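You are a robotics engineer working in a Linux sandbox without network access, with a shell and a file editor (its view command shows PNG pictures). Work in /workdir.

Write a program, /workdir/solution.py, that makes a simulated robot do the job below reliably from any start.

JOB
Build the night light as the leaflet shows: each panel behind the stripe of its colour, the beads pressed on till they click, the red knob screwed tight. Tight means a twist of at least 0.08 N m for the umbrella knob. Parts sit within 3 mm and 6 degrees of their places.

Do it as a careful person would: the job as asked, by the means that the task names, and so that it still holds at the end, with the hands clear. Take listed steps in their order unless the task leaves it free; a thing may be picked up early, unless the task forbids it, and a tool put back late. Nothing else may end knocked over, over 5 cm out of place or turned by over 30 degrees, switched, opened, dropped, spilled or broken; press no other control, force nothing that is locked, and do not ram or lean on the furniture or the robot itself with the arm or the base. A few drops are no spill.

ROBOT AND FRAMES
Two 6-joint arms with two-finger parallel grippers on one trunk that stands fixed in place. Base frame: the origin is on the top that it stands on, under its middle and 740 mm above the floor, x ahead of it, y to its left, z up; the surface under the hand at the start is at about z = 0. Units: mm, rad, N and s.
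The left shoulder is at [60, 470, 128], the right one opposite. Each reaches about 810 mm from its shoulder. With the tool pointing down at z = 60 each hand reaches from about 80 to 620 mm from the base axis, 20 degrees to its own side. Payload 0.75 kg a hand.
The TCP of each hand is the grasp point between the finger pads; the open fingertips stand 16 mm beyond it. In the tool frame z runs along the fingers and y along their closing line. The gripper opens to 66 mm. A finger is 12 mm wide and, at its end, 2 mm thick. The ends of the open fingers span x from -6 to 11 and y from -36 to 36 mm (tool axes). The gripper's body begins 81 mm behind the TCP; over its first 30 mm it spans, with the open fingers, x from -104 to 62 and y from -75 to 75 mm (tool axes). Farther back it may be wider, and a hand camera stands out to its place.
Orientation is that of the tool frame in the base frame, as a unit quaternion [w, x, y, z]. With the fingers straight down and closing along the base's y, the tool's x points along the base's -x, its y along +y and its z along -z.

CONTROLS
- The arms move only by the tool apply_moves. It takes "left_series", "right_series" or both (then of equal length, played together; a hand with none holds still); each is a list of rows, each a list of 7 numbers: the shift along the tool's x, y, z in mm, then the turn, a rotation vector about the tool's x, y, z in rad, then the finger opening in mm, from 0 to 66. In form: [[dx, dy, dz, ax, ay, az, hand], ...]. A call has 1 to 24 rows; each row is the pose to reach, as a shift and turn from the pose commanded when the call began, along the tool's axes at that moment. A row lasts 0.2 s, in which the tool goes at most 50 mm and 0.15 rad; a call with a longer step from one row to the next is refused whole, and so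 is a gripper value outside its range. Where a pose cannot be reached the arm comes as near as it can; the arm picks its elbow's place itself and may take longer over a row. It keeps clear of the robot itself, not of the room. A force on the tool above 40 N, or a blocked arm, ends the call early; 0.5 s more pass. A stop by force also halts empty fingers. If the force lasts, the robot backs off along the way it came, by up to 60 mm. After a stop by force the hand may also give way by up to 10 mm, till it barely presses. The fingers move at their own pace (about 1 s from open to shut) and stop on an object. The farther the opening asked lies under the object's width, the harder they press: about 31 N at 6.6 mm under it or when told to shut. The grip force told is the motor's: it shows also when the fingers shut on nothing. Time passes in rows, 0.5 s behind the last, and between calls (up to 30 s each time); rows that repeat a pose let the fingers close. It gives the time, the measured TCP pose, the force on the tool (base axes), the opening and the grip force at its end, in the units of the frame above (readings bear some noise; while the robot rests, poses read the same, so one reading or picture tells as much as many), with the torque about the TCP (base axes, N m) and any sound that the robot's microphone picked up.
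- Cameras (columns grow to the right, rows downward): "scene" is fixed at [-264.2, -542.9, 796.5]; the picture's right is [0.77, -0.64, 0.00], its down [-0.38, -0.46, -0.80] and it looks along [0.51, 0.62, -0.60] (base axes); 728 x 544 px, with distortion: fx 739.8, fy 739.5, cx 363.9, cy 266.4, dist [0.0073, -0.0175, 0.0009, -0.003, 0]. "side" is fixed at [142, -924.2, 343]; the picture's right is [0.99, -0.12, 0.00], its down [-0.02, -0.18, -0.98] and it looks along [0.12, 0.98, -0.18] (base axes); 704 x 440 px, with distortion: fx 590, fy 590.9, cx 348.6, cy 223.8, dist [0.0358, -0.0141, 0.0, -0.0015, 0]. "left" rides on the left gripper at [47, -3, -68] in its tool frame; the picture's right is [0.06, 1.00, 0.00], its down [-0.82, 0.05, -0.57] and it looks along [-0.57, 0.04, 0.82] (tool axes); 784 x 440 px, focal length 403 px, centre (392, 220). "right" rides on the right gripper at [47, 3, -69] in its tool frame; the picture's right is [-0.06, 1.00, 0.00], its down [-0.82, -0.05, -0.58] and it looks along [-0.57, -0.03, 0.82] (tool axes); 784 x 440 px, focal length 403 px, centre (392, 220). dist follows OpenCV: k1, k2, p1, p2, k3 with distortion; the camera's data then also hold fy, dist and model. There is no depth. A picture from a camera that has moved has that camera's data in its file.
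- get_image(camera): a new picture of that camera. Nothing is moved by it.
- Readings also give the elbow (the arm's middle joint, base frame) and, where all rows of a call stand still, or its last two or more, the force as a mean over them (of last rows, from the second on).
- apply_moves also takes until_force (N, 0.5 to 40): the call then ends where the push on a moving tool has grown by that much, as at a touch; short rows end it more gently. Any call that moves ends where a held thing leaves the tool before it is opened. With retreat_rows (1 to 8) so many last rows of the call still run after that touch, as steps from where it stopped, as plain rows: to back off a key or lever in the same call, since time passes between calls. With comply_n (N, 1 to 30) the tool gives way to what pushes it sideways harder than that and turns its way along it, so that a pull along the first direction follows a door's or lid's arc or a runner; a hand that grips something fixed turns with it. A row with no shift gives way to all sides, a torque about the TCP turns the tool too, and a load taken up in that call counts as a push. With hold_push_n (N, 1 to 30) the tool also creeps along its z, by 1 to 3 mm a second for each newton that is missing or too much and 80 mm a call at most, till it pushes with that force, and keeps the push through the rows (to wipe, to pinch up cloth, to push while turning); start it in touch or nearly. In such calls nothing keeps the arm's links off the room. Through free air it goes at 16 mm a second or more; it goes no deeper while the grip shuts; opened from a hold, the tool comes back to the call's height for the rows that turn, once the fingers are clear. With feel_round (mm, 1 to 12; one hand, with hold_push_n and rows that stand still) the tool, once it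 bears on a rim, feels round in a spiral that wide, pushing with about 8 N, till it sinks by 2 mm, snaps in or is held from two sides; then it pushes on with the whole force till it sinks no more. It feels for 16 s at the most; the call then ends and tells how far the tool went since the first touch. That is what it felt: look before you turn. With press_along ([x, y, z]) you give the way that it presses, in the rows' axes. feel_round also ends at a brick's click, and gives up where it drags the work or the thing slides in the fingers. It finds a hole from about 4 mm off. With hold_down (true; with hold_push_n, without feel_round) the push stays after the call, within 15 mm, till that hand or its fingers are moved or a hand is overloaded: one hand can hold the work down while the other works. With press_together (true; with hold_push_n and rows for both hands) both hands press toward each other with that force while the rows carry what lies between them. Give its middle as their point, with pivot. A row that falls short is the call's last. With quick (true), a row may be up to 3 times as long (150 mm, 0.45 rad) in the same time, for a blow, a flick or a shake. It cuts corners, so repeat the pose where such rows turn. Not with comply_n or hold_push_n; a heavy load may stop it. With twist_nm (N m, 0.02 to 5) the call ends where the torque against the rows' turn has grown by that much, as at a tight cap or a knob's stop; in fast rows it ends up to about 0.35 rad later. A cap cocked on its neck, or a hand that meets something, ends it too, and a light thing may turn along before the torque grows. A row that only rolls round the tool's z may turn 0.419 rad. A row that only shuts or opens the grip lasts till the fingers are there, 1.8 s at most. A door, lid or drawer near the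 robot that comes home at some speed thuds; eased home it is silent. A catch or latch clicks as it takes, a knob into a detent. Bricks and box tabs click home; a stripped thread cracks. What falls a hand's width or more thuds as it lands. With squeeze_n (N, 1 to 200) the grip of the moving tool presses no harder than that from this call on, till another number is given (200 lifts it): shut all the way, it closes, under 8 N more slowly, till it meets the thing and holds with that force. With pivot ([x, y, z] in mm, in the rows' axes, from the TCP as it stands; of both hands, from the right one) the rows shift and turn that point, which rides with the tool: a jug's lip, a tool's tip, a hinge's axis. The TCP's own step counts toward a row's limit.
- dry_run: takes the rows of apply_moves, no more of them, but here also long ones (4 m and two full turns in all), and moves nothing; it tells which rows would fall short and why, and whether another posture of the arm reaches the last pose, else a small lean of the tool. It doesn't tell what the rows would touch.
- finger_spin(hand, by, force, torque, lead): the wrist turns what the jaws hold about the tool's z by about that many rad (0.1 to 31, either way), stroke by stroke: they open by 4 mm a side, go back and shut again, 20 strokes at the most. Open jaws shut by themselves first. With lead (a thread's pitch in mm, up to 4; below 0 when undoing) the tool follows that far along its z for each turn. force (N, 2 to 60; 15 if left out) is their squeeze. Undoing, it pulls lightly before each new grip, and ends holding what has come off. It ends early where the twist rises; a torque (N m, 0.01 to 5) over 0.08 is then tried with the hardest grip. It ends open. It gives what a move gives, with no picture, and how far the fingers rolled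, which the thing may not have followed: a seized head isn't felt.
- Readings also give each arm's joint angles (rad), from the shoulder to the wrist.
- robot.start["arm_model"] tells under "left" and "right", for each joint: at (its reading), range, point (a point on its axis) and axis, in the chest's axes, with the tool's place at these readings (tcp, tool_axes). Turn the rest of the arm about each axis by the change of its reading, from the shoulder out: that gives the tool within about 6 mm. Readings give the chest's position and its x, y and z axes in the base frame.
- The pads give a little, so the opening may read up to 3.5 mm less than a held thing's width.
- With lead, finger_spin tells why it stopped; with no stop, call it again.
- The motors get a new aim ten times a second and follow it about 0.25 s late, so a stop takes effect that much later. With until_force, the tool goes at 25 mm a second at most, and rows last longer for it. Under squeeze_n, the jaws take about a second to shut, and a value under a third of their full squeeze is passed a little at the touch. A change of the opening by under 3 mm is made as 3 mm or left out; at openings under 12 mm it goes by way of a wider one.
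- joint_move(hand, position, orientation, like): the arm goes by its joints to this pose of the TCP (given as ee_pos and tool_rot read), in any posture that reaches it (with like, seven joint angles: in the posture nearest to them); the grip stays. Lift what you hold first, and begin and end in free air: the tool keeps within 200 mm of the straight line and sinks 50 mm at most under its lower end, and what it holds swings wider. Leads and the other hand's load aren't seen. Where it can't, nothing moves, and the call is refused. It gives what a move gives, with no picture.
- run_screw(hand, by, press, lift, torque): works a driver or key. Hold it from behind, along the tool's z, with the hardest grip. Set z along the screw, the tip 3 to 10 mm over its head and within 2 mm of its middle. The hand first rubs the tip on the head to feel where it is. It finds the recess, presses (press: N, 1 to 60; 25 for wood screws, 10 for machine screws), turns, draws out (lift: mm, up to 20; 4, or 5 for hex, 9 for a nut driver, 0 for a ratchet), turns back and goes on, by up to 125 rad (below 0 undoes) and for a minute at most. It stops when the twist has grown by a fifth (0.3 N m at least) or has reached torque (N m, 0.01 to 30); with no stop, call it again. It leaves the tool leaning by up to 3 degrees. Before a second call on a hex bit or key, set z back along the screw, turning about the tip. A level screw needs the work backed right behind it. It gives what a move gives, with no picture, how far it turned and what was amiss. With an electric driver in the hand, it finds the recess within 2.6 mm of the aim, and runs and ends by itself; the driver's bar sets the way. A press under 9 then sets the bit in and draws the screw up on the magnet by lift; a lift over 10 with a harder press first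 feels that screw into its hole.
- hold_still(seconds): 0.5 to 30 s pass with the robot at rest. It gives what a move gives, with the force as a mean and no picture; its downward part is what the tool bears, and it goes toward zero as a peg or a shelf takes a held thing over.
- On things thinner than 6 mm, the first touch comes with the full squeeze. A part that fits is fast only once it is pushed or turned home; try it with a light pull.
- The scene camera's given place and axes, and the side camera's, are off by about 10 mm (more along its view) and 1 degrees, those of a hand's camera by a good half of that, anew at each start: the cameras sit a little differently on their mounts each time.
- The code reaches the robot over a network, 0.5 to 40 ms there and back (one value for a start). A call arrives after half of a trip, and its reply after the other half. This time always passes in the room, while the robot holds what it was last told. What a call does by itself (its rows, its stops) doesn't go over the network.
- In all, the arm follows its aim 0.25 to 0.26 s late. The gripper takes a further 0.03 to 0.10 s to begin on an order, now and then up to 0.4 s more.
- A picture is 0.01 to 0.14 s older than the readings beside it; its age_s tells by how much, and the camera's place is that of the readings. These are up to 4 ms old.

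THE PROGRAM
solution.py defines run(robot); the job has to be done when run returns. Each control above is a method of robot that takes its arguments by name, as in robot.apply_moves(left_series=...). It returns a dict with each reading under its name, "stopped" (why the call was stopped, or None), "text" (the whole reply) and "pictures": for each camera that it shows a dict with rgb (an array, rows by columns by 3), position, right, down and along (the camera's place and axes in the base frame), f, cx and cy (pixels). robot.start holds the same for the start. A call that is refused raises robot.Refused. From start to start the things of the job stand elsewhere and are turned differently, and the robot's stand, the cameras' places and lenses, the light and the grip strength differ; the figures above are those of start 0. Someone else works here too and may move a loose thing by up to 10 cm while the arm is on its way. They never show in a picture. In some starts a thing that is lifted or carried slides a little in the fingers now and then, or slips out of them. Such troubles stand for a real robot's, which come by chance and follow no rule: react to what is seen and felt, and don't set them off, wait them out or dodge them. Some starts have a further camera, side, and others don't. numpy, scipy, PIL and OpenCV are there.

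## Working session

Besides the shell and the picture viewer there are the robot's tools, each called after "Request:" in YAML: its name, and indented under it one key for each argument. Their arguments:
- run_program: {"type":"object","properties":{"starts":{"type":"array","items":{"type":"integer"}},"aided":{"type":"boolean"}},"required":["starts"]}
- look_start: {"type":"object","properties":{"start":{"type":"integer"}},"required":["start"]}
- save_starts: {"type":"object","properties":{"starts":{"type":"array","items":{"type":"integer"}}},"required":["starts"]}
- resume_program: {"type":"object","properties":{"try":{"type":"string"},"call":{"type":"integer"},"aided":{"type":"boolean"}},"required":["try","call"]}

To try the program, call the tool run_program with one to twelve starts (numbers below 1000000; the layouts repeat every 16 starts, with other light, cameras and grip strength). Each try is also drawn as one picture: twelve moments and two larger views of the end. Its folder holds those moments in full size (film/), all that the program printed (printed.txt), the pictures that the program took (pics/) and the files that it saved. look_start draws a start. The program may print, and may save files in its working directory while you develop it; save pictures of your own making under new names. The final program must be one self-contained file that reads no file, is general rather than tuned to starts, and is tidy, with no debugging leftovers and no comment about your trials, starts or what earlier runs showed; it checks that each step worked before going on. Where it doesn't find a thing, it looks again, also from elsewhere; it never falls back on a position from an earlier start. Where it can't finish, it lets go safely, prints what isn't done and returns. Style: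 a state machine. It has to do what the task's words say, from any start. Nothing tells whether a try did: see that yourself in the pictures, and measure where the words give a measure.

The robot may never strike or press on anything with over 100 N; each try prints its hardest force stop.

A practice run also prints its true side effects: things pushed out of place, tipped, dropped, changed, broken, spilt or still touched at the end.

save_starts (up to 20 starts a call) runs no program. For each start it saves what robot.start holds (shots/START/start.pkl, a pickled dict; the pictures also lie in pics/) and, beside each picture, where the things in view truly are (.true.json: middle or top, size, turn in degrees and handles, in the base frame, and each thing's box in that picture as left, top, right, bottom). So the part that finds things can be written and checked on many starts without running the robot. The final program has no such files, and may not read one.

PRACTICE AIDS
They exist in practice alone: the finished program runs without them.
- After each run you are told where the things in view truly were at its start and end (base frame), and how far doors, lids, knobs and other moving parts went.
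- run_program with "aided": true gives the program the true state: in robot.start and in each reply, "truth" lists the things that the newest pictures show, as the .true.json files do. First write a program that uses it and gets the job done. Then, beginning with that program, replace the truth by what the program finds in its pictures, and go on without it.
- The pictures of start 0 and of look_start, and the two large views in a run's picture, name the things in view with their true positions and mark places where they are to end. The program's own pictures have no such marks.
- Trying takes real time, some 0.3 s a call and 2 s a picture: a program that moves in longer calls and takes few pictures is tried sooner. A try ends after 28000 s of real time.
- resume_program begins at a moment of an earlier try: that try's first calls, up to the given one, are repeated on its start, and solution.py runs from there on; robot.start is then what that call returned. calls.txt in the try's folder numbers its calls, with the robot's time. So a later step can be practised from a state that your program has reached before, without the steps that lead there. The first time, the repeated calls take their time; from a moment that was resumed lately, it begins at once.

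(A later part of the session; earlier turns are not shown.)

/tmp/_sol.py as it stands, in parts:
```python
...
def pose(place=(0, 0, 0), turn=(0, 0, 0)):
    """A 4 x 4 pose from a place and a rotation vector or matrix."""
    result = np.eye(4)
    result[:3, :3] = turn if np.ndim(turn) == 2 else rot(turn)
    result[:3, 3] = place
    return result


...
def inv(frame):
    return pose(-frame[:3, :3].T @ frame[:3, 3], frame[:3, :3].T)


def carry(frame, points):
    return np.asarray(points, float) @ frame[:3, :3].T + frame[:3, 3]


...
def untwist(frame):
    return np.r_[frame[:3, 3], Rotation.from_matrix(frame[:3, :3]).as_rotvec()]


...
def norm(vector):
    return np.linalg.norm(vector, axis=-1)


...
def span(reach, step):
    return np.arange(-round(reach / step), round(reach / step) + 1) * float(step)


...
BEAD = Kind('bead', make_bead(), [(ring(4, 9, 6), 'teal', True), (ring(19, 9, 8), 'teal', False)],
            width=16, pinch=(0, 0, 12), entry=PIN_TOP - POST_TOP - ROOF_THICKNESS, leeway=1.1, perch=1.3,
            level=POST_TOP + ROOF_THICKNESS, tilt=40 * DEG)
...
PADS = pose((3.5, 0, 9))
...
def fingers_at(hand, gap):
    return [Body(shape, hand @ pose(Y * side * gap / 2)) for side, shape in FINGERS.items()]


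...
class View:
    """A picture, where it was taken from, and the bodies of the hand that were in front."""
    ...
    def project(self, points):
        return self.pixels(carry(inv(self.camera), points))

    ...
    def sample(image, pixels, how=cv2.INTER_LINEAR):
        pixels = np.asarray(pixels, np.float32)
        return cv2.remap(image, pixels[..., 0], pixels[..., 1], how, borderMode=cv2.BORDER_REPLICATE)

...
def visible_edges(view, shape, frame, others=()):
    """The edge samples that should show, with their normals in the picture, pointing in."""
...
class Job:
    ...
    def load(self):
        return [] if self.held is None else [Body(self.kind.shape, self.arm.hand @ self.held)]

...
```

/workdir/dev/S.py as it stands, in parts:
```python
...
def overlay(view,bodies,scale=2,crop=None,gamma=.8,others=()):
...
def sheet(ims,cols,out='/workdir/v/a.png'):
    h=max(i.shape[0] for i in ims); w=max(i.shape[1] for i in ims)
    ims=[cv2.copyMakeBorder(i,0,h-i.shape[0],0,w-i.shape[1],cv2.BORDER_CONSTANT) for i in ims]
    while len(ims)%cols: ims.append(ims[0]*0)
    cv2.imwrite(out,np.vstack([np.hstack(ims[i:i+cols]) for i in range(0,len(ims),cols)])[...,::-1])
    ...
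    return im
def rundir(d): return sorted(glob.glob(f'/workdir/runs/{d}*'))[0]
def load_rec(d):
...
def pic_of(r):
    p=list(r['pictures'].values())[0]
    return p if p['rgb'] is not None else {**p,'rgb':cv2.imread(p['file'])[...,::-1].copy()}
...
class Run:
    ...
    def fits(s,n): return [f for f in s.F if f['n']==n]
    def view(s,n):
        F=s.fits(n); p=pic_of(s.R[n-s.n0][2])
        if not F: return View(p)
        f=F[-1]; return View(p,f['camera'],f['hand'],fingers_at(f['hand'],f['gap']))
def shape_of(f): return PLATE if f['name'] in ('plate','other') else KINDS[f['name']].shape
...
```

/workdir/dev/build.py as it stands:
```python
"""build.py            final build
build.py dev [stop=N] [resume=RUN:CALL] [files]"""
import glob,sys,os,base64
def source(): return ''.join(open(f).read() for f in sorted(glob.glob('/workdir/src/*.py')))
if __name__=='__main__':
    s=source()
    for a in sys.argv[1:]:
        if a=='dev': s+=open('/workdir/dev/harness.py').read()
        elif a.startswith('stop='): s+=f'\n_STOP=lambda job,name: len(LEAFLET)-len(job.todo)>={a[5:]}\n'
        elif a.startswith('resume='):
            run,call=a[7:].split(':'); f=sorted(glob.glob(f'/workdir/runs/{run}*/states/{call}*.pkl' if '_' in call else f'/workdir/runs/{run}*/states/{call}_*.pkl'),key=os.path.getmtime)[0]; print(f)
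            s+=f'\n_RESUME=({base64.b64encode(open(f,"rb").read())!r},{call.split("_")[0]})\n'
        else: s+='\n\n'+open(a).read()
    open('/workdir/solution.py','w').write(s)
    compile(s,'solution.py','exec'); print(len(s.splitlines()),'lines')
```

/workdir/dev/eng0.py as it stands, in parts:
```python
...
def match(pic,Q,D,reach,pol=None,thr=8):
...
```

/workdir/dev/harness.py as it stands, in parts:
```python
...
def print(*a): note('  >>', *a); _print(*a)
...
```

View /workdir/v/a.png

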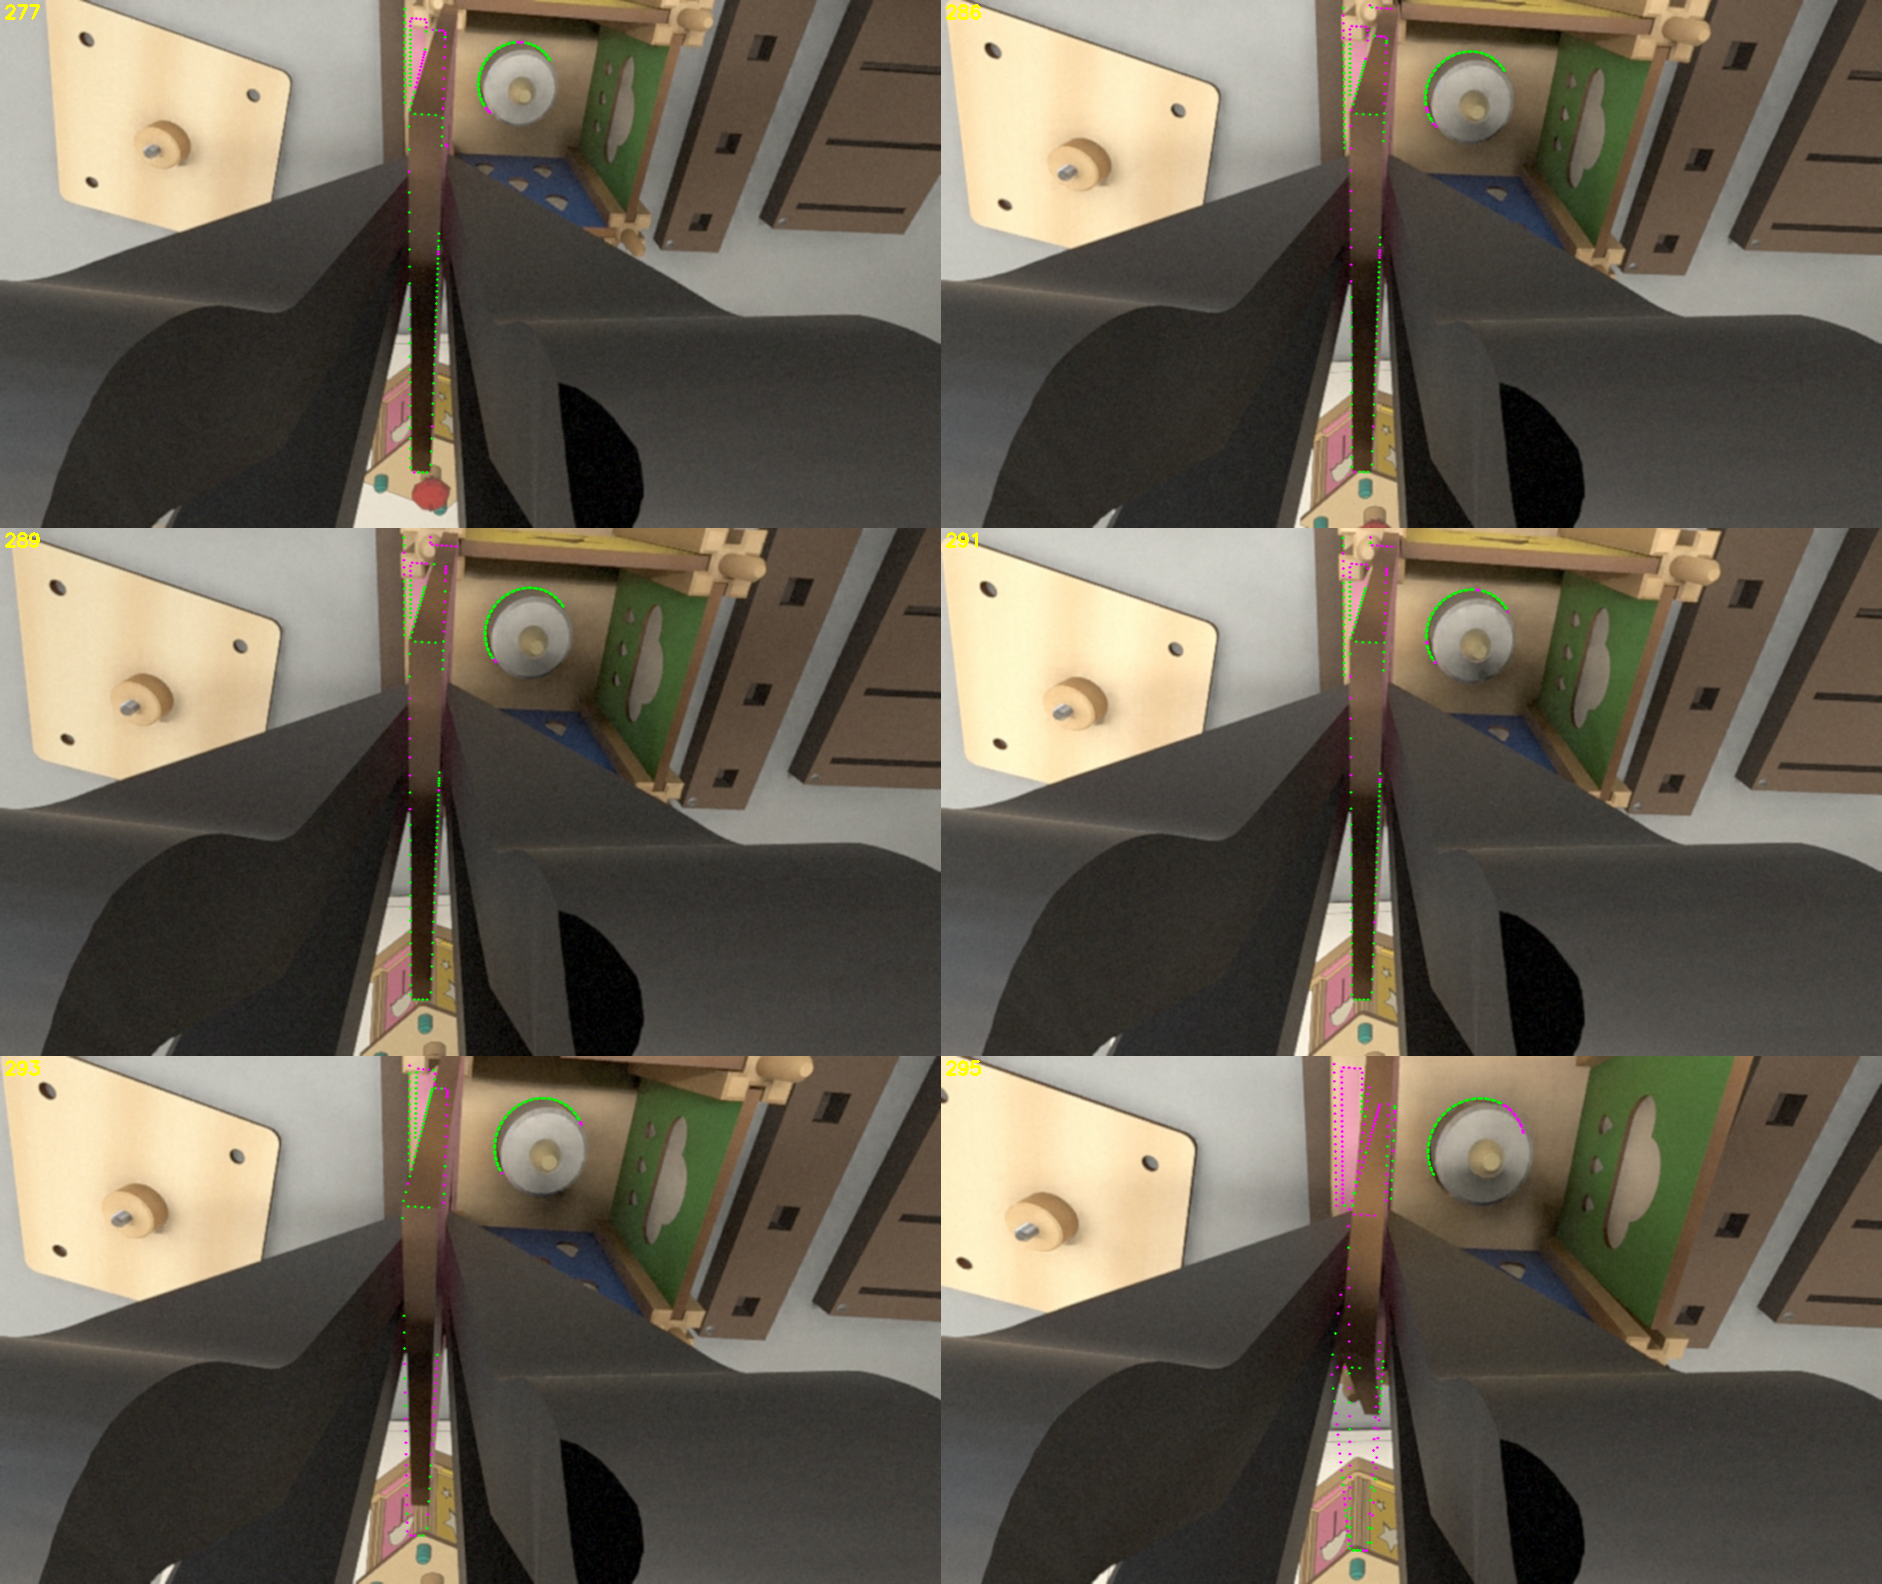

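```bash
cd /workdir && n=$(grep -n "choose bead 0" runs/022_start44/trace.txt | head -1 | cut -d: -f1); sed -n "$n,\$p" runs/022_start44/trace.txt | cut -c1-170 | head -75
```

```text
== 326 t=356 real=498 choose bead 0
== 326 t=356 real=499 approach bead 0
  move#327 travel x3 to [232.3  25.9  63. ] err [-1.59 -2.04 -0.54 -0.22 -0.05  0.1 ] F [-2.   7.6  1. ] gap 34.8
    fit#329 locate bead v1 s0.90 n52 [-0.04  0.2  -0.01  0.09 -0.1   0.  ]
== 329 t=361 real=502 take bead 0
  move#330 take x1 to [232.1  26.1  28. ] err [ 2.41 -0.67 -0.42 -0.12  0.01  0.01] F [ 0.5 -0.8  2.8] gap 34.8
    fit#331 refit bead v1 s0.94 n52 [-0.13 -0.38 -1.05 -0.05 -0.02  0.  ]
  move#332 take x1 to [231.9  25.7  21. ] err [ 1.69 -0.17 -0.11 -0.01  0.08 -0.19] F [ 1.2 -0.5  3.2] gap 34.8
  move#333 take x1 to [231.9  25.7  21. ] err [ 1.15  0.9  -1.38  0.03 -0.06 -0.21] F [ 2.6 -8.8 -2.2] gap 34.8
    fit#334 refit bead v1 s0.79 n52 [-0.22  0.05 -0.63  0.01 -0.05  0.  ]
    fit#336 check_load bead v1 s0.56 n25 [-0.1   0.02 -0.05 -0.   -0.02 -0.  ]
    fit#336 check_load bead v1 s0.54 n26 [-1.18 -0.09  3.18  0.08 -2.04  0.  ]
    fit#336 check_load bead v1 s0.70 n37 [ 0.01  0.02  0.01  0.    0.68 -0.08]
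  move#337 get_clear x1 to [232.7  26.8  42.4] err [ 0.26 -0.11 -0.05 -0.49 -0.23  0.06] F [ 1.2 -3.3 -3.7] gap 14.7
    fit#338 check_load bead v1 s0.56 n36 [-0.03 -0.   -0.01 -0.   -0.01  0.  ]
    fit#338 check_load bead v1 s0.53 n38 [-0.43  0.04  0.68  0.01  0.15 -0.04]
    fit#338 check_load bead v1 s0.54 n39 [ 0.8   0.12 -1.19  0.08 -0.27 -0.22]
    fit#338 check_load bead v2 s0.68 n74 [-0.07  0.    0.07 -0.    0.03 -0.01]
== 338 t=366 real=509 bring bead 0
  move#339 travel x3 to [345.9 239.6 166.7] err [ 0.9   0.54  0.59  0.1   0.13 -0.1 ] F [ 5.  -3.3  1.2] gap 14.7 off [ 0.83  0.58 25.57]
    fit#341 check_load bead v1 s0.03 n36 [-0.  0. -0. -0. -0. -0.]
    fit#341 check_load bead v1 s0.23 n44 [-0.27  0.1   2.19 -0.11  0.22 -0.  ]
    fit#341 check_load bead v1 s0.22 n32 [ 0.7   0.36  0.39 -0.23  0.48 -0.2 ]
    fit#341 review roof v1 s0.83 n179 [ 0.25  0.2   0.24 -0.13  0.01  0.07]
== 341 t=371 real=515 line_up bead 0
  move#342 line_up x1 to [345.5 240.  162.6] err [ 1.2   0.73  0.52  0.13  0.06 -0.01] F [ 4.3 -2.7  1.5] gap 14.7 off [ 1.17  0.8  19.5 ]
  move#343 line_up x1 to [345.5 240.  157.1] err [ 0.11  0.89 -0.27 -0.2  -0.05  0.01] F [ 1.3 -0.6  3.1] gap 14.7 off [ 0.13  0.79 13.26]
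    fit#344 check_load bead v1 s0.13 n39 [-0.01 -0.   -0.    0.   -0.    0.  ]
    fit#344 check_load bead v1 s0.19 n48 [-1.83  0.37  3.36 -0.29 -0.23 -0.15]
    fit#344 check_load bead v1 s0.28 n32 [-0.26  0.28  0.62 -0.39 -0.26 -0.1 ]
    fit#344 review roof v1 s0.80 n188 [ 0.13 -0.07  0.09 -0.14 -0.02  0.04]
  move#345 line_up x1 to [349.7 235.6 164. ] err [-0.01  1.24  0.97  0.09 -0.16 -0.12] F [-4.1  2.5 -2.9] gap 14.7 off [ 0.07  1.28 19.98]
  move#346 line_up x1 to [349.7 235.6 158.5] err [ 0.06 -0.19  0.17 -0.07 -0.22 -0.18] F [-0.9  0.5  1.5] gap 14.7 off [ 0.18 -0.23 13.68]
    fit#347 check_load bead v1 s0.44 n32 [-0.03 -0.04 -0.01  0.01 -0.01  0.  ]
    fit#347 check_load bead v1 s0.47 n30 [ 0.08 -0.15 -0.35  0.04  0.21  0.08]
    fit#347 check_load bead v1 s0.34 n41 [ 0.31 -0.3  -0.05  0.32 -0.46  0.12]
    fit#347 check_load bead v2 s0.37 n62 [-0.03 -0.06 -0.06  0.04 -0.01  0.03]
    fit#347 review roof v1 s0.82 n186 [-0.09  0.12 -0.25 -0.08 -0.09 -0.04]
== 347 t=376 real=521 insert bead 0
  move#348 lower_to x1 to [349.7 235.6 150.6] err [ 0.4   0.1   0.25  0.06 -0.01  0.24] F [ 1.3 -0.6  3.4] gap 14.7 off [0.41 0.14 6.24]
    fit#349 check_load bead v1 s0.43 n30 [-0.    0.01 -0.   -0.   -0.   -0.  ]
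    fit#349 check_load bead v1 s0.44 n27 [ 0.22 -0.21 -0.82  0.17  0.58  0.09]
    fit#349 check_load bead v1 s0.40 n40 [ 1.13 -0.21 -1.63  0.27 -0.5   0.05]
    fit#349 check_load bead v3 s0.41 n90 [-0.01 -0.01 -0.03  0.01  0.02  0.  ]
    fit#349 review roof v1 s0.79 n182 [-0.39 -0.03 -0.2  -0.1  -0.02 -0.1 ]
  move#350 lower_to x1 to [349.8 235.7 144.9] err [ 0.87 -0.46  0.89 -0.13 -0.15  0.18] F [0.6 0.1 5.2] gap 14.7 off [ 0.96 -0.53  1.2 ]
    fit#351 check_load bead v1 s0.33 n30 [-0.   -0.02 -0.    0.01 -0.    0.  ]
    fit#351 check_load bead v1 s0.41 n27 [ 0.32 -0.27 -1.11  0.23  0.7   0.12]
    fit#351 check_load bead v1 s0.50 n28 [ 0.79 -0.3  -1.7   0.29  0.5   0.15]
    fit#351 review roof v1 s0.77 n181 [-0.22 -0.16  0.09 -0.1  -0.03  0.02]
== 351 t=378 real=524 release bead 0
  move#352 release x1 to [350.2 235.4 145.7] err [ 0.89 -0.35  0.07 -0.07 -0.12 -0.04] F [ 0.8 -0.9  1.9] gap 14.7 off [ 0.37 -0.15  1.06]
  move#354 release x1 to [348.7 237.8 188.6] err [ 0.46  1.68 -1.83  0.07 -0.04  0.21] F [ 1.  -1.  -4.2] gap 34.7
== 354 t=382 real=527 inspect bead 0
    fit#355 review roof v1 s0.89 n204 [ 0.29 -0.24  0.82 -0.02  0.06  0.16]
    fit#355 locate_over bead v1 s0.23 n52 [-1.67  0.19 -0.2  -0.    0.   -0.  ]
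    fit#355 locate_over bead v1 s0.50 n36 [-1.6   2.29 -0.78  0.08 -0.73 -0.  ]
  move#356 travel x3 to [395.1 267.7 235.9] err [-0.89 -0.04  0.46  0.3  -0.07  0.28] F [-6.5  2.7 -4. ] gap 65.7
    fit#358 review roof v1 s0.80 n361 [ 0.59 -0.28  0.39  0.04 -0.04  0.06]
    fit#358 locate_over bead v1 s0.04 n52 [ 0.12  0.33 -0.11 -0.    0.   -0.  ]
    fit#358 locate_over bead v1 s0.11 n47 [-0.75  0.42  0.26  0.04  0.01 -0.  ]
  move#360 travel x3 to [314.1 195.1 235.9] err [ 0.81 -0.41 -0.79 -0.28 -0.1  -0.14] F [ 4.8 -6.5  2.5] gap 65.7
    fit#362 review roof v1 s0.96 n79 [-0.58  0.14  0.49 -0.11 -0.03  0.04]
    fit#362 locate_over bead v1 s0.08 n52 [-0.39  0.88  0.08 -0.01 -0.   -0.  ]
    fit#362 locate_over bead v1 s0.19 n52 [ 0.46  0.36  0.92 -0.06  0.13  0.  ]
  move#364 travel x3 to [408.9 228.4 235.9] err [-0.46 -0.42  1.22 -0.06 -0.2   0.32] F [-7.9  4.2 -3.2] gap 65.7
    fit#366 review roof v1 s0.81 n332 [ 0.2   0.04  0.18  0.09 -0.13 -0.05]
    fit#366 locate_over bead v1 s0.10 n52 [ 0.22  1.01  0.08 -0.02  0.01  0.  ]
    fit#366 locate_over bead v1 s0.19 n52 [-0.83 -0.38  0.47 -0.01 -0.01  0.  ]
  >> bead, inspect: the part is not in its seat
== 366 t=405 real=543 recover bead 0
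  move#367 get_clear x1 to [411.3 229.  245.9] err [-0.42 -0.55  0.04 -0.16 -0.09 -0.26] F [-8.   4.9 -5. ] gap 65.7
== 367 t=406 real=544 choose bead 0
== 367 t=406 real=545 approach bead 0
  move#368 travel x2 to [200.3  73.   63.1] err [-1.39 -0.09  0.86 -0.11  0.18 -0.37] F [ 0.9 -1.3  3.5] gap 34.7
```

```bash
cd /workdir && n=$(grep -n "choose bead 0" runs/022_start40/trace.txt | head -1 | cut -d: -f1); sed -n "$n,\$p" runs/022_start40/trace.txt | cut -c1-170 | head -95
```

```text
== 302 t=328 real=445 choose bead 0
== 302 t=328 real=447 approach bead 0
  move#303 travel x3 to [265.1   6.7  63.5] err [ 0.13  0.76 -0.07 -0.11 -0.05 -0.17] F [-3.6  7.3 -0.7] gap 34.6
    fit#305 locate bead v1 s1.00 n52 [ 0.14  0.08  0.12  0.03 -0.06  0.  ]
== 305 t=334 real=451 take bead 0
  move#306 take x1 to [265.2   6.7  28.6] err [-0.68  0.24 -0.63  0.01  0.05 -0.08] F [ 0.9 -0.6  3.4] gap 34.6
    fit#307 refit bead v1 s0.90 n52 [-0.23  0.24 -0.56  0.01 -0.05 -0.  ]
  move#308 take x1 to [265.    7.   21.4] err [-0.05  0.03  0.04 -0.07 -0.09  0.08] F [ 0.8 -0.6  2.5] gap 34.6
    fit#309 refit bead v1 s0.88 n52 [ 0.13 -0.27 -0.35  0.02 -0.04  0.  ]
    fit#311 check_load bead v1 s0.62 n26 [ 0.04  0.03  0.02 -0.01  0.01 -0.  ]
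    fit#311 check_load bead v1 s0.60 n25 [-0.76  0.05  3.19  0.09 -2.36  0.  ]
    fit#311 check_load bead v1 s0.78 n37 [ 0.19  0.02 -0.61 -0.04  0.2  -0.02]
  move#312 get_clear x1 to [265.3   7.   42.8] err [ 0.01  0.44  1.68 -0.23 -0.07 -0.02] F [ 0.9 -1.7 -4.1] gap 14.7
    fit#313 check_load bead v1 s0.76 n37 [ 0.   -0.    0.01 -0.    0.   -0.  ]
    fit#313 check_load bead v1 s0.74 n38 [-0.14 -0.01  0.23 -0.06  0.16  0.05]
    fit#313 check_load bead v2 s0.77 n74 [-0.01 -0.    0.01 -0.    0.04 -0.  ]
== 313 t=339 real=457 bring bead 0
  move#314 travel x3 to [334.3 233.4 168.3] err [-0.2   0.5   0.48 -0.21  0.11  0.04] F [ 3.6 -3.9  1.4] gap 14.7 off [-0.25  0.4  25.49]
    fit#316 check_load bead v1 s0.03 n37 [ 0.   -0.01  0.    0.    0.    0.  ]
    fit#316 check_load bead v1 s0.32 n38 [ 0.75  0.06 -0.39 -0.02  0.55 -0.05]
    fit#316 check_load bead v1 s0.31 n26 [ 0.8  -0.14 -0.84  0.2   1.    0.05]
    fit#316 review roof v1 s0.83 n194 [ 0.11  0.02 -0.12 -0.01 -0.11  0.06]
== 316 t=344 real=464 line_up bead 0
  move#317 line_up x1 to [334.8 232.9 162. ] err [ 0.39  0.32  0.08  0.22  0.21 -0.13] F [ 0.  -0.8  3.2] gap 14.7 off [ 0.26  0.41 19.03]
  move#318 line_up x1 to [334.8 232.9 156.5] err [-0.1   0.22  0.58  0.21  0.24  0.02] F [ 0.5 -0.1  3.4] gap 14.7 off [-0.22  0.33 14.03]
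    fit#319 check_load bead v1 s0.18 n38 [-0.01 -0.01 -0.    0.   -0.    0.  ]
    fit#319 check_load bead v1 s0.18 n45 [-0.77  0.5   0.34 -0.5  -0.15 -0.1 ]
    fit#319 check_load bead v1 s0.18 n34 [-0.07  0.29  0.23 -0.42 -0.09 -0.13]
    fit#319 check_load bead v2 s0.24 n76 [-0.01 -0.03 -0.    0.03 -0.    0.  ]
    fit#319 review roof v1 s0.80 n193 [-0.04  0.38  0.08 -0.01 -0.07 -0.06]
== 319 t=347 real=467 insert bead 0
  move#320 lower_to x1 to [334.8 232.7 149.2] err [ 0.21 -0.02  0.31  0.18  0.24 -0.04] F [1.1 0.4 3.2] gap 14.7 off [0.08 0.07 6.26]
    fit#321 check_load bead v1 s0.08 n38 [ 0.01  0.01  0.   -0.    0.   -0.  ]
    fit#321 check_load bead v1 s0.34 n38 [ 0.48 -0.27 -2.94  0.36  0.41 -0.01]
    fit#321 check_load bead v1 s0.29 n28 [-0.    0.36 -0.47 -0.41  0.22 -0.17]
    fit#321 review roof v1 s0.78 n189 [-0.12  0.22  0.04  0.01 -0.03 -0.02]
  move#322 lower_to7 x1 to [335.9 232.  146.6] err [-0.78  1.37 -2.3   0.63  0.49 -0.18] F [0.3 0.4 6.5] gap 14.7 off [-1.02  1.64  3.59]
    fit#323 check_load bead v1 s0.34 n38 [-0.01  0.03 -0.01 -0.01 -0.   -0.  ]
    fit#323 check_load bead v1 s0.49 n37 [-0.34  0.29  0.69 -0.13 -0.34 -0.14]
    fit#323 check_load bead v1 s0.27 n15 [-1.15  0.22 -0.36 -0.29 -0.65 -0.11]
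    fit#323 review roof v1 s0.72 n186 [-0.04  0.42  0.17  0.03 -0.16 -0.34]
  move#324 lower_to x1 to [336.2 231.7 141.6] err [ 0.99  0.23  2.47 -0.12 -0.44  0.17] F [-0.3  0.9  6.2] gap 14.7 off [1.22 0.19 2.83]
    fit#325 check_load bead v1 s0.35 n37 [-0.   -0.02  0.    0.01 -0.    0.  ]
    fit#325 check_load bead v1 s0.35 n37 [-0.05 -0.03  0.29  0.08 -0.27 -0.03]
    fit#325 check_load bead v1 s0.35 n17 [-0.67  0.09 -0.12 -0.14 -0.44 -0.04]
    fit#325 check_load bead v2 s0.36 n74 [-0.01 -0.03  0.09  0.03 -0.06  0.  ]
    fit#325 review roof v1 s0.75 n189 [-0.1   0.98  0.38  0.2  -0.26 -0.63]
  move#326 lower_to7 x1 to [337.7 230.5 142.1] err [-1.83  2.12 -3.96  0.56  0.62 -0.01] F [-1.3  0.7  4.6] gap 14.7 off [-2.13  2.38 -3.78]
    fit#327 check_load bead v1 s0.26 n23 [ 0.01  0.01  0.01 -0.    0.   -0.  ]
    fit#327 check_load bead v1 s0.23 n22 [ 0.82  0.67  1.45 -0.4   0.38 -0.27]
    fit#327 check_load bead v1 s0.31 n26 [-1.13 -0.92 -0.3   1.   -0.24  1.04]
    fit#327 check_load bead v3 s0.13 n69 [ 0.01  0.03  0.02 -0.02  0.04 -0.01]
    fit#327 review roof v1 s0.82 n159 [-0.13  1.15  0.7   0.16 -0.25 -0.23]
== 327 t=350 real=475 release bead 0
  move#328 release x1 to [336.  232.2 138.4] err [-0.33  0.55 -0.33  0.11  0.09 -0.07] F [-1.5  2.4 -1.6] gap 14.7 off [-3.57  3.53 -4.21]
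  move#330 release x1 to [325.  243.2 178.5] err [ 0.12  0.47 -0.59  0.03 -0.12  0.29] F [ 0.5 -0.9 -4.8] gap 34.6
== 330 t=354 real=479 inspect bead 0
    fit#331 review roof v1 s0.84 n215 [ 0.08 -0.43 -0.01 -0.11  0.05  1.24]
    fit#331 locate_over bead v1 s0.02 n52 [-0.83 -0.37 -0.    0.   -0.    0.  ]
    fit#331 locate_over bead v1 s0.03 n35 [ 0.11 -0.25  0.    0.04 -0.04  0.  ]
  move#332 travel x3 to [382.  263.4 231.7] err [ 0.56  0.36 -0.17  0.11 -0.34  0.05] F [-5.2  2.3 -2.8] gap 65.8
    fit#334 review roof v1 s0.84 n352 [ 0.52  0.5  -0.05 -0.03  0.03  0.21]
    fit#334 locate_over bead v1 s0.04 n52 [ 0.21 -2.33  0.35  0.01 -0.   -0.  ]
    fit#334 locate_over bead v1 s0.06 n52 [-0.17  0.61 -0.18 -0.06  0.    0.  ]
  move#336 travel x3 to [301.1 190.7 231.7] err [-1.2   0.16  0.67 -0.1   0.27 -0.01] F [ 3.3 -5.5  1.6] gap 65.8
    fit#338 review roof v1 s0.87 n134 [ 0.22  0.13 -0.16  0.01  0.06  0.03]
    fit#338 locate_over bead v1 s0.08 n52 [ 1.47 -0.12  0.54  0.    0.01  0.  ]
    fit#338 locate_over bead v1 s0.06 n52 [ 0.27  1.08  0.59 -0.16 -0.03 -0.  ]
  move#340 travel x3 to [395.9 224.1 231.7] err [ 0.33  0.24  0.56 -0.24 -0.06  0.11] F [-7.3  5.  -2.9] gap 65.8
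    fit#342 review roof v1 s0.79 n329 [ 0.26  0.46  0.29  0.01  0.02 -0.01]
    fit#342 locate_over bead v1 s0.04 n52 [ 0.35  0.93  0.01 -0.02  0.01  0.  ]
    fit#342 locate_over bead v1 s0.17 n52 [ 0.    0.54  0.51 -0.21  0.05  0.  ]
  >> bead, inspect: the part is not in its seat
== 342 t=377 real=497 recover bead 0
  move#343 get_clear x1 to [398.5 223.5 242.1] err [ 0.   -0.04 -0.29 -0.03 -0.24 -0.18] F [-6.2  4.7 -3.2] gap 65.8
== 343 t=378 real=498 choose bead 0
== 343 t=378 real=500 approach bead 0
  move#344 travel x3 to [ 85.  275.5  63.6] err [-0.52 -1.19  0.78  0.01 -0.04 -0.15] F [0.5 0.1 2.6] gap 34.6
    fit#346 locate bead v1 s0.88 n52 [-0.08  0.42 -0.43 -0.   -0.02 -0.  ]
== 346 t=385 real=504 take bead 0
  move#347 take x1 to [ 84.9 275.9  28.2] err [-0.11 -0.45  0.57  0.15  0.03 -0.1 ] F [ 0.7 -0.6  3.7] gap 34.6
    fit#348 refit bead v1 s0.92 n52 [ 0.32 -0.09 -0.39 -0.    0.01  0.  ]
  move#349 take x1 to [ 85.3 275.8  21.6] err [-0.13 -0.25  0.15  0.15 -0.03  0.05] F [-0.3 -0.5  3.4] gap 34.6
    fit#350 refit bead v1 s0.90 n52 [-0.3  -0.07 -0.43 -0.01  0.   -0.  ]
    fit#352 check_load bead v1 s0.78 n27 [ 0.11  0.05  0.06 -0.01  0.02 -0.  ]
    fit#352 check_load bead v1 s0.86 n28 [ 0.22  0.1  -0.01 -0.05 -0.02 -0.  ]
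  move#353 get_clear x1 to [ 85.8 275.6  43.1] err [ 0.01 -0.93  0.31 -0.01  0.1  -0.04] F [ 0.5 -1.4 -4.6] gap 15.0
    fit#354 check_load bead v1 s0.82 n28 [ 0.01 -0.01  0.01  0.   -0.    0.  ]
    fit#354 check_load bead v1 s0.82 n28 [-0.02 -0.03  0.14 -0.04 -0.13  0.  ]
    fit#354 check_load bead v2 s0.84 n56 [-0.   -0.01  0.03 -0.01 -0.02  0.  ]
== 354 t=390 real=510 bring bead 0
  >> bead, bring: there is no free way
== 354 t=390 real=515 recover bead 0
  move#356 get_clear x1 to [ 86.  273.3  55.3] err [ 0.16 -0.92  0.02 -0.06  0.1   0.  ] F [ 0.  -0.7 -3.9] gap 15.0
    fit#357 check_load bead v1 s0.79 n28 [ 0.   -0.01 -0.    0.    0.    0.  ]
```

```bash
cd /workdir/dev && python3 - <<'E'
from S import *
ims=[]
for run,ns in (('022_start44',(336,338,341,344,347,349)),('022_start40',(311,313,316,319,321,323))):
    r=Run(run)
    for n in ns:
        v=r.view(n); ims.append(overlay(v,[],2.4,(285,40,415,230),.7)); cv2.putText(ims[-1],str(n),(4,18),0,.6,(255,255,0),2)
sheet(ims,6)
E
```

```text
(no output)
```

View /workdir/v/a.png

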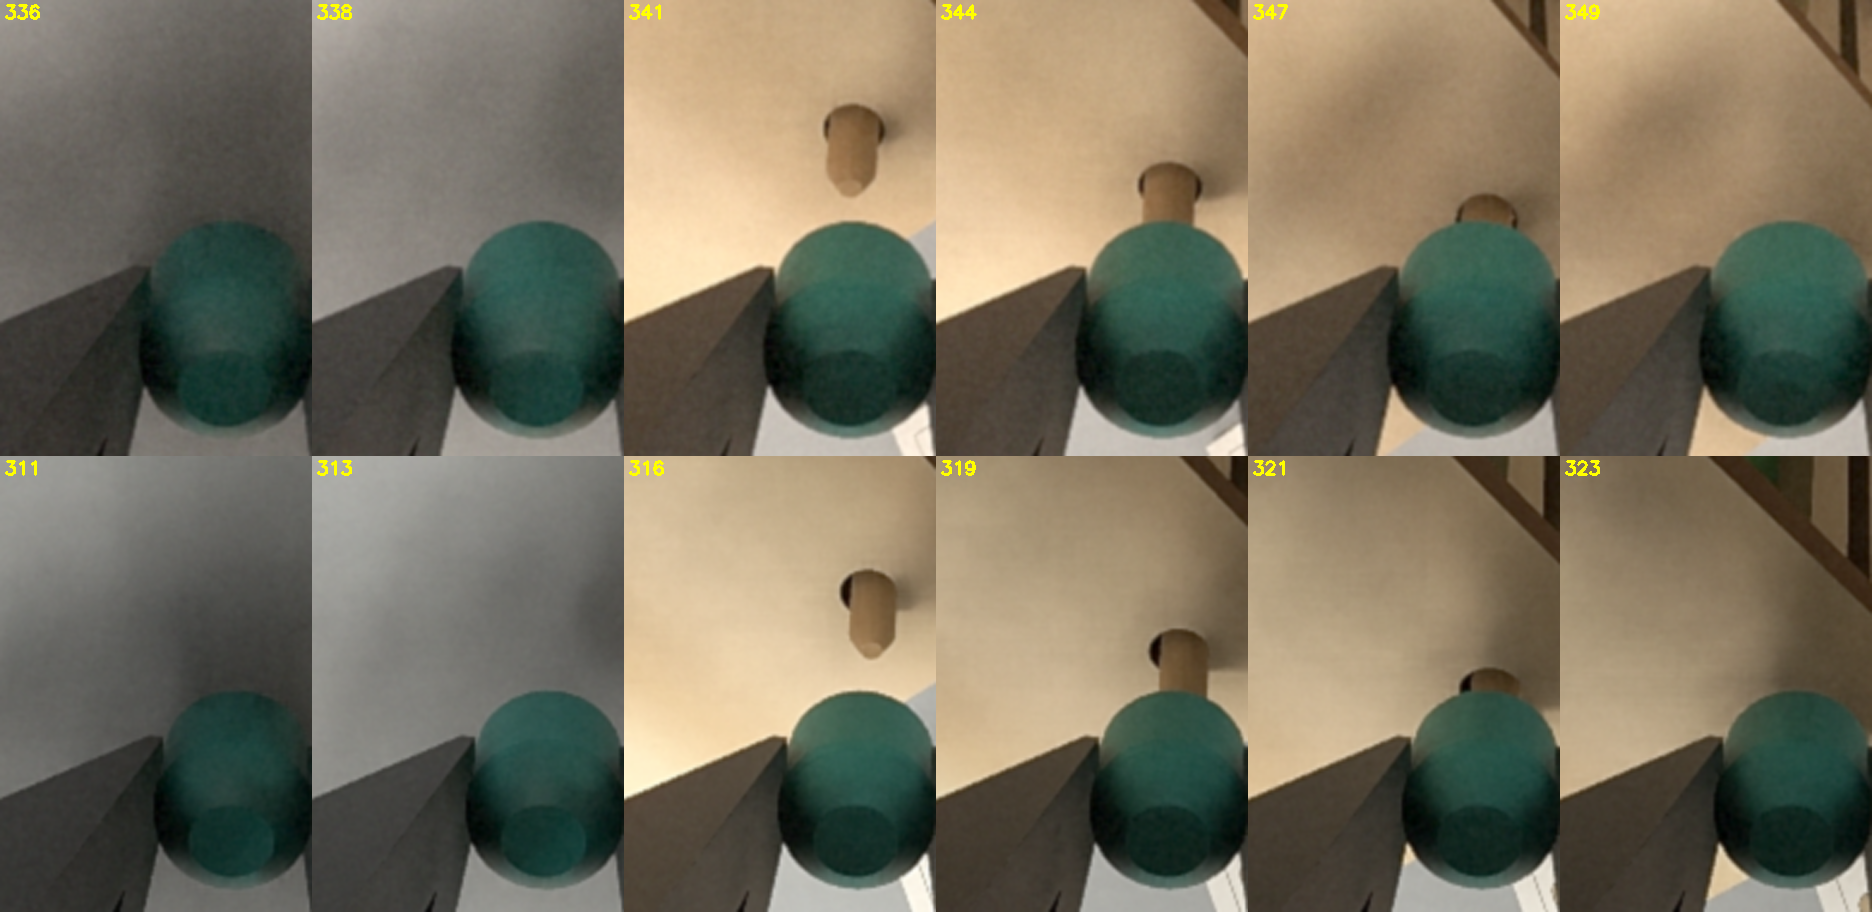

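```bash
cd /workdir/dev && python3 - <<'E'
from S import *
ims=[]
for run,ns in (('022_start44',(334,336,338,341,344)),('022_start40',(309,311,313,316,319))):
    r=Run(run)
    for n in ns:
        F=[f for f in r.fits(n) if f['name']=='bead']; f=F[0]
        v=View(pic_of(r.R[n][2]),f['camera'],f['hand'],fingers_at(f['hand'],f['gap']))
        ims.append(overlay(v,[(BEAD.shape,F[0]['start'] if len(F)>1 else f['pose'])],3,(320,110,440,240),.6)); cv2.putText(ims[-1],str(n),(4,18),0,.6,(255,255,0),2)
        print(n,untwist(inv(f['hand']@PADS)@F[0]['start']@pose((0,0,12)))[:3])
sheet(ims,5)
E
```

```text
334 [-0.53 -1.24 -1.37]
336 [-0.33 -0.01  0.04]
338 [-6.19  0.03  8.23]
341 [-6.26  0.03  8.31]
344 [-6.5   0.15 10.52]
309 [0.3  0.25 0.6 ]
311 [-0.15 -0.01  0.17]
313 [-6.85  0.03 10.62]
316 [-6.86  0.03 10.64]
319 [-6.01  0.09 10.32]
```

View /workdir/v/a.png

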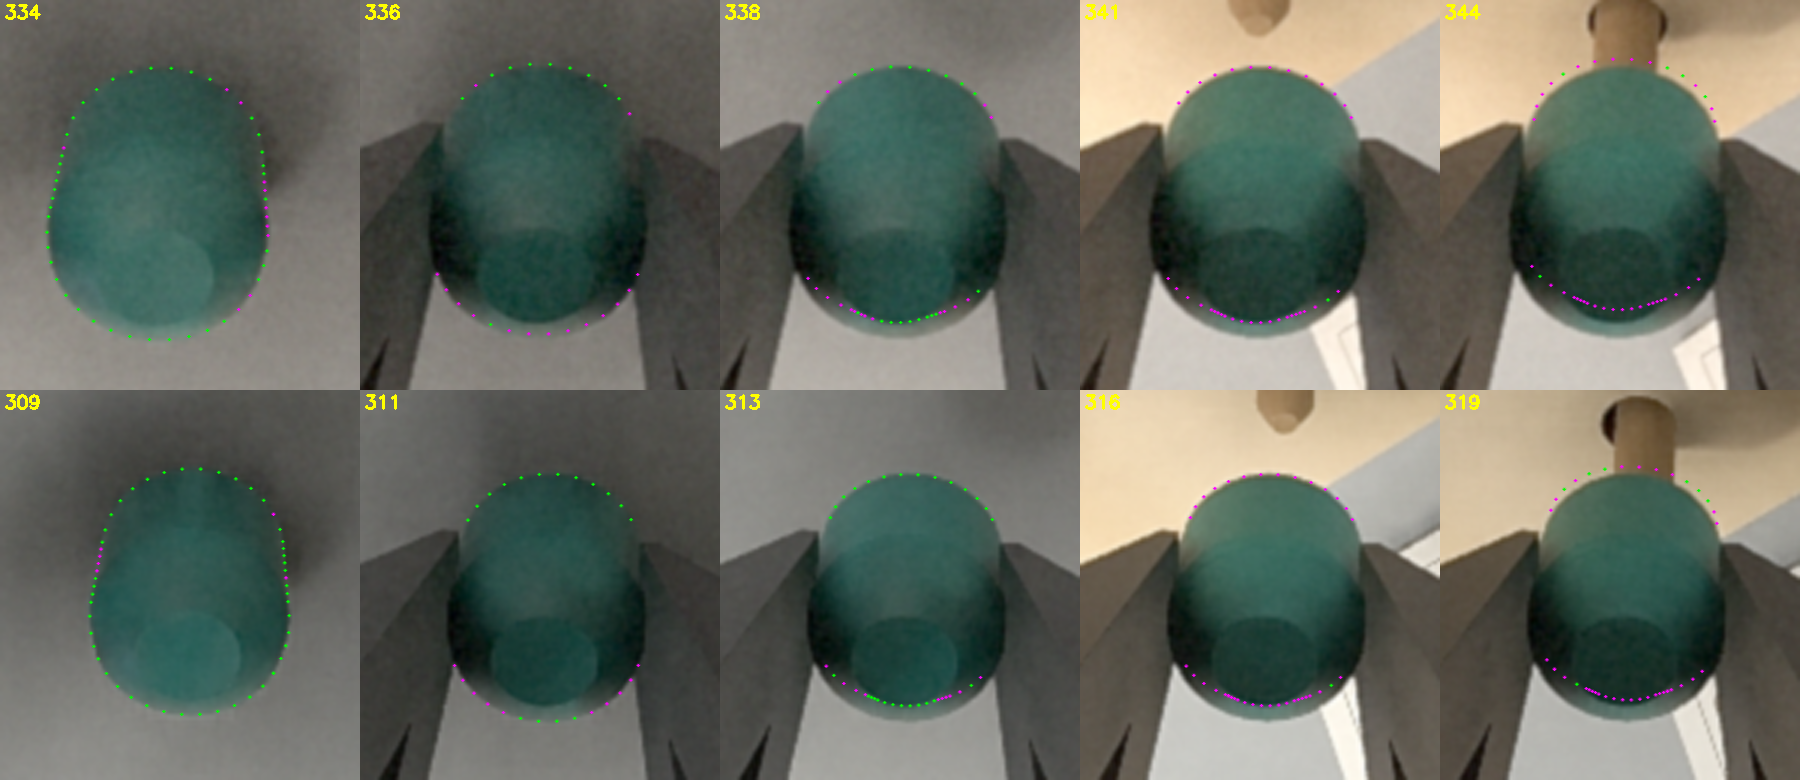

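```bash
cd /workdir/dev && cat > t28.py <<'E'
# real in-hand motion between successive pictures, by image comparison
from S import *
import re as _re
def grad(im):
    g=np.log(cv2.GaussianBlur(im,(0,0),.8)+20); return np.concatenate([cv2.Sobel(g,-1,1,0),cv2.Sobel(g,-1,0,1)],-1)
out=[]
for d in sys.argv[1:]:
  for D in sorted(glob.glob(f'/workdir/runs/{d}*')):
    run=D.split('/')[-1]; r=Run(run); prev=None; state=None; T=open(D+'/trace.txt').read().splitlines(); seen=set()
    for l in T:
        if l.startswith('=='):
            state=l.split()[4]
            if state=='take': prev=None
        m=_re.match(r'\s+fit#(\d+) check_load',l)
        if not m or m[1] in seen: continue
        seen.add(m[1]); n=int(m[1]); f=[f for f in r.fits(n) if np.allclose(f['hand'],np.eye(4))][0]
        v=View(pic_of(r.R[n][2]),f['camera'],f['hand'],fingers_at(f['hand'],f['gap'])); sh=shape_of(f)
        if prev is None:
            e=visible_edges(v,sh,f['start']); px=v.project(carry(f['start'],e.points)); prev=(n,v); base=(px,e.normals); continue
        px,N=base; st=span(6,.5); line=px[:,None]+st[:,None]*N[:,None]
        def prof(v): 
            c=np.log(v.sample(v.image,line)+20); return norm(c[:,2:]-c[:,:-2])
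        a,b=prof(prev[1]),prof(v); a=a/(norm(a)[:,None]+.05); b=b/(norm(b)[:,None]+.05)
        sc=np.array([(a[:,4:-4]*np.roll(b,-k,1)[:,4:-4]).sum(1) for k in range(-4,5)]).T
        same=(np.abs(sc.argmax(1)-4)<=1).mean()
        if state in('take','bring') or (state=='line_up' and f['name']!='roof'): out.append((round(same,2),run,state,f['name'],prev[0],n))
        prev=(n,v)
out.sort()
print(len(out)); [print(o) for o in out[:40]]
pickle.dump(out,open('/tmp/o.pkl','wb'))
E
python3 t28.py 020 021 022 | sed 's/np.float64//g'
```

```text
685
((0.04), '020_start6', 'take', 'bead', 387, 389)
((0.07), '020_start6', 'line_up', 'bead', 512, 515)
((0.07), '020_start6', 'line_up', 'bead', 519, 523)
((0.09), '021_start35', 'line_up', 'yellow panel', 295, 298)
((0.1), '022_start43', 'bring', 'light', 43, 46)
((0.11), '020_start6', 'line_up', 'bead', 500, 504)
((0.12), '021_start38', 'line_up', 'blue panel', 484, 487)
((0.14), '021_start33', 'line_up', 'yellow panel', 300, 304)
((0.14), '021_start33', 'line_up', 'yellow panel', 321, 325)
((0.15), '020_start6', 'line_up', 'bead', 508, 512)
((0.15), '022_start42', 'bring', 'green panel', 213, 216)
((0.16), '021_start38', 'line_up', 'blue panel', 433, 437)
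((0.16), '021_start38', 'line_up', 'blue panel', 455, 459)
((0.16), '021_start38', 'line_up', 'blue panel', 487, 490)
((0.16), '022_start43', 'bring', 'yellow panel', 245, 248)
((0.16), '022_start43', 'line_up', 'pink panel', 295, 299)
((0.17), '021_start37', 'line_up', 'pink panel', 300, 304)
((0.17), '022_start43', 'line_up', 'pink panel', 303, 307)
((0.17), '022_start44', 'line_up', 'bead', 437, 441)
((0.18), '021_start35', 'line_up', 'yellow panel', 301, 304)
((0.18), '021_start36', 'line_up', 'yellow panel', 289, 293)
((0.18), '021_start38', 'take', 'post', 68, 70)
((0.18), '022_start42', 'bring', 'post', 69, 72)
((0.19), '021_start38', 'line_up', 'blue panel', 480, 484)
((0.2), '020_start5', 'take', 'post', 137, 139)
((0.21), '021_start38', 'line_up', 'blue panel', 357, 361)
((0.21), '022_start41', 'take', 'post', 101, 103)
((0.22), '021_start33', 'line_up', 'yellow panel', 285, 289)
((0.22), '021_start37', 'bring', 'post', 96, 99)
((0.22), '021_start38', 'line_up', 'blue panel', 372, 376)
((0.22), '021_start38', 'line_up', 'blue panel', 490, 493)
((0.23), '020_start5', 'take', 'post', 101, 103)
((0.23), '021_start35', 'line_up', 'yellow panel', 298, 301)
((0.24), '021_start37', 'bring', 'post', 130, 133)
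((0.24), '022_start44', 'line_up', 'bead', 447, 450)
((0.25), '021_start35', 'line_up', 'yellow panel', 291, 295)
((0.25), '022_start41', 'take', 'yellow panel', 262, 264)
((0.26), '020_start6', 'line_up', 'bead', 523, 526)
((0.26), '021_start38', 'line_up', 'blue panel', 462, 465)
((0.27), '021_start35', 'line_up', 'yellow panel', 312, 316)
```

```bash
cd /workdir/dev && cat > t29.py <<'E'
from S import *
out=pickle.load(open('/tmp/o.pkl','rb'))
sel=[o for o in out if o[2] in('bring','take')][:int(sys.argv[2])][int(sys.argv[1]):]
ims=[];RR={}
for s,run,state,name,a,b in sel:
    r=RR.setdefault(run,None) or Run(run); RR[run]=r
    A,B=[pic_of(r.R[n][2])['rgb'].astype('f4').mean(2) for n in (a,b)]
    im=np.dstack([A,B,B]); im=(255*(im/255)**.6).astype('u1')[:,262:502].copy()
    cv2.putText(im,f'{run[2:3]}_{run[9:]} {a}-{b} {s}',(2,430),0,.5,(255,255,0),1); ims.append(im)
sheet(ims,8)
E
python3 t29.py 0 24
```

```text
(no output)
```

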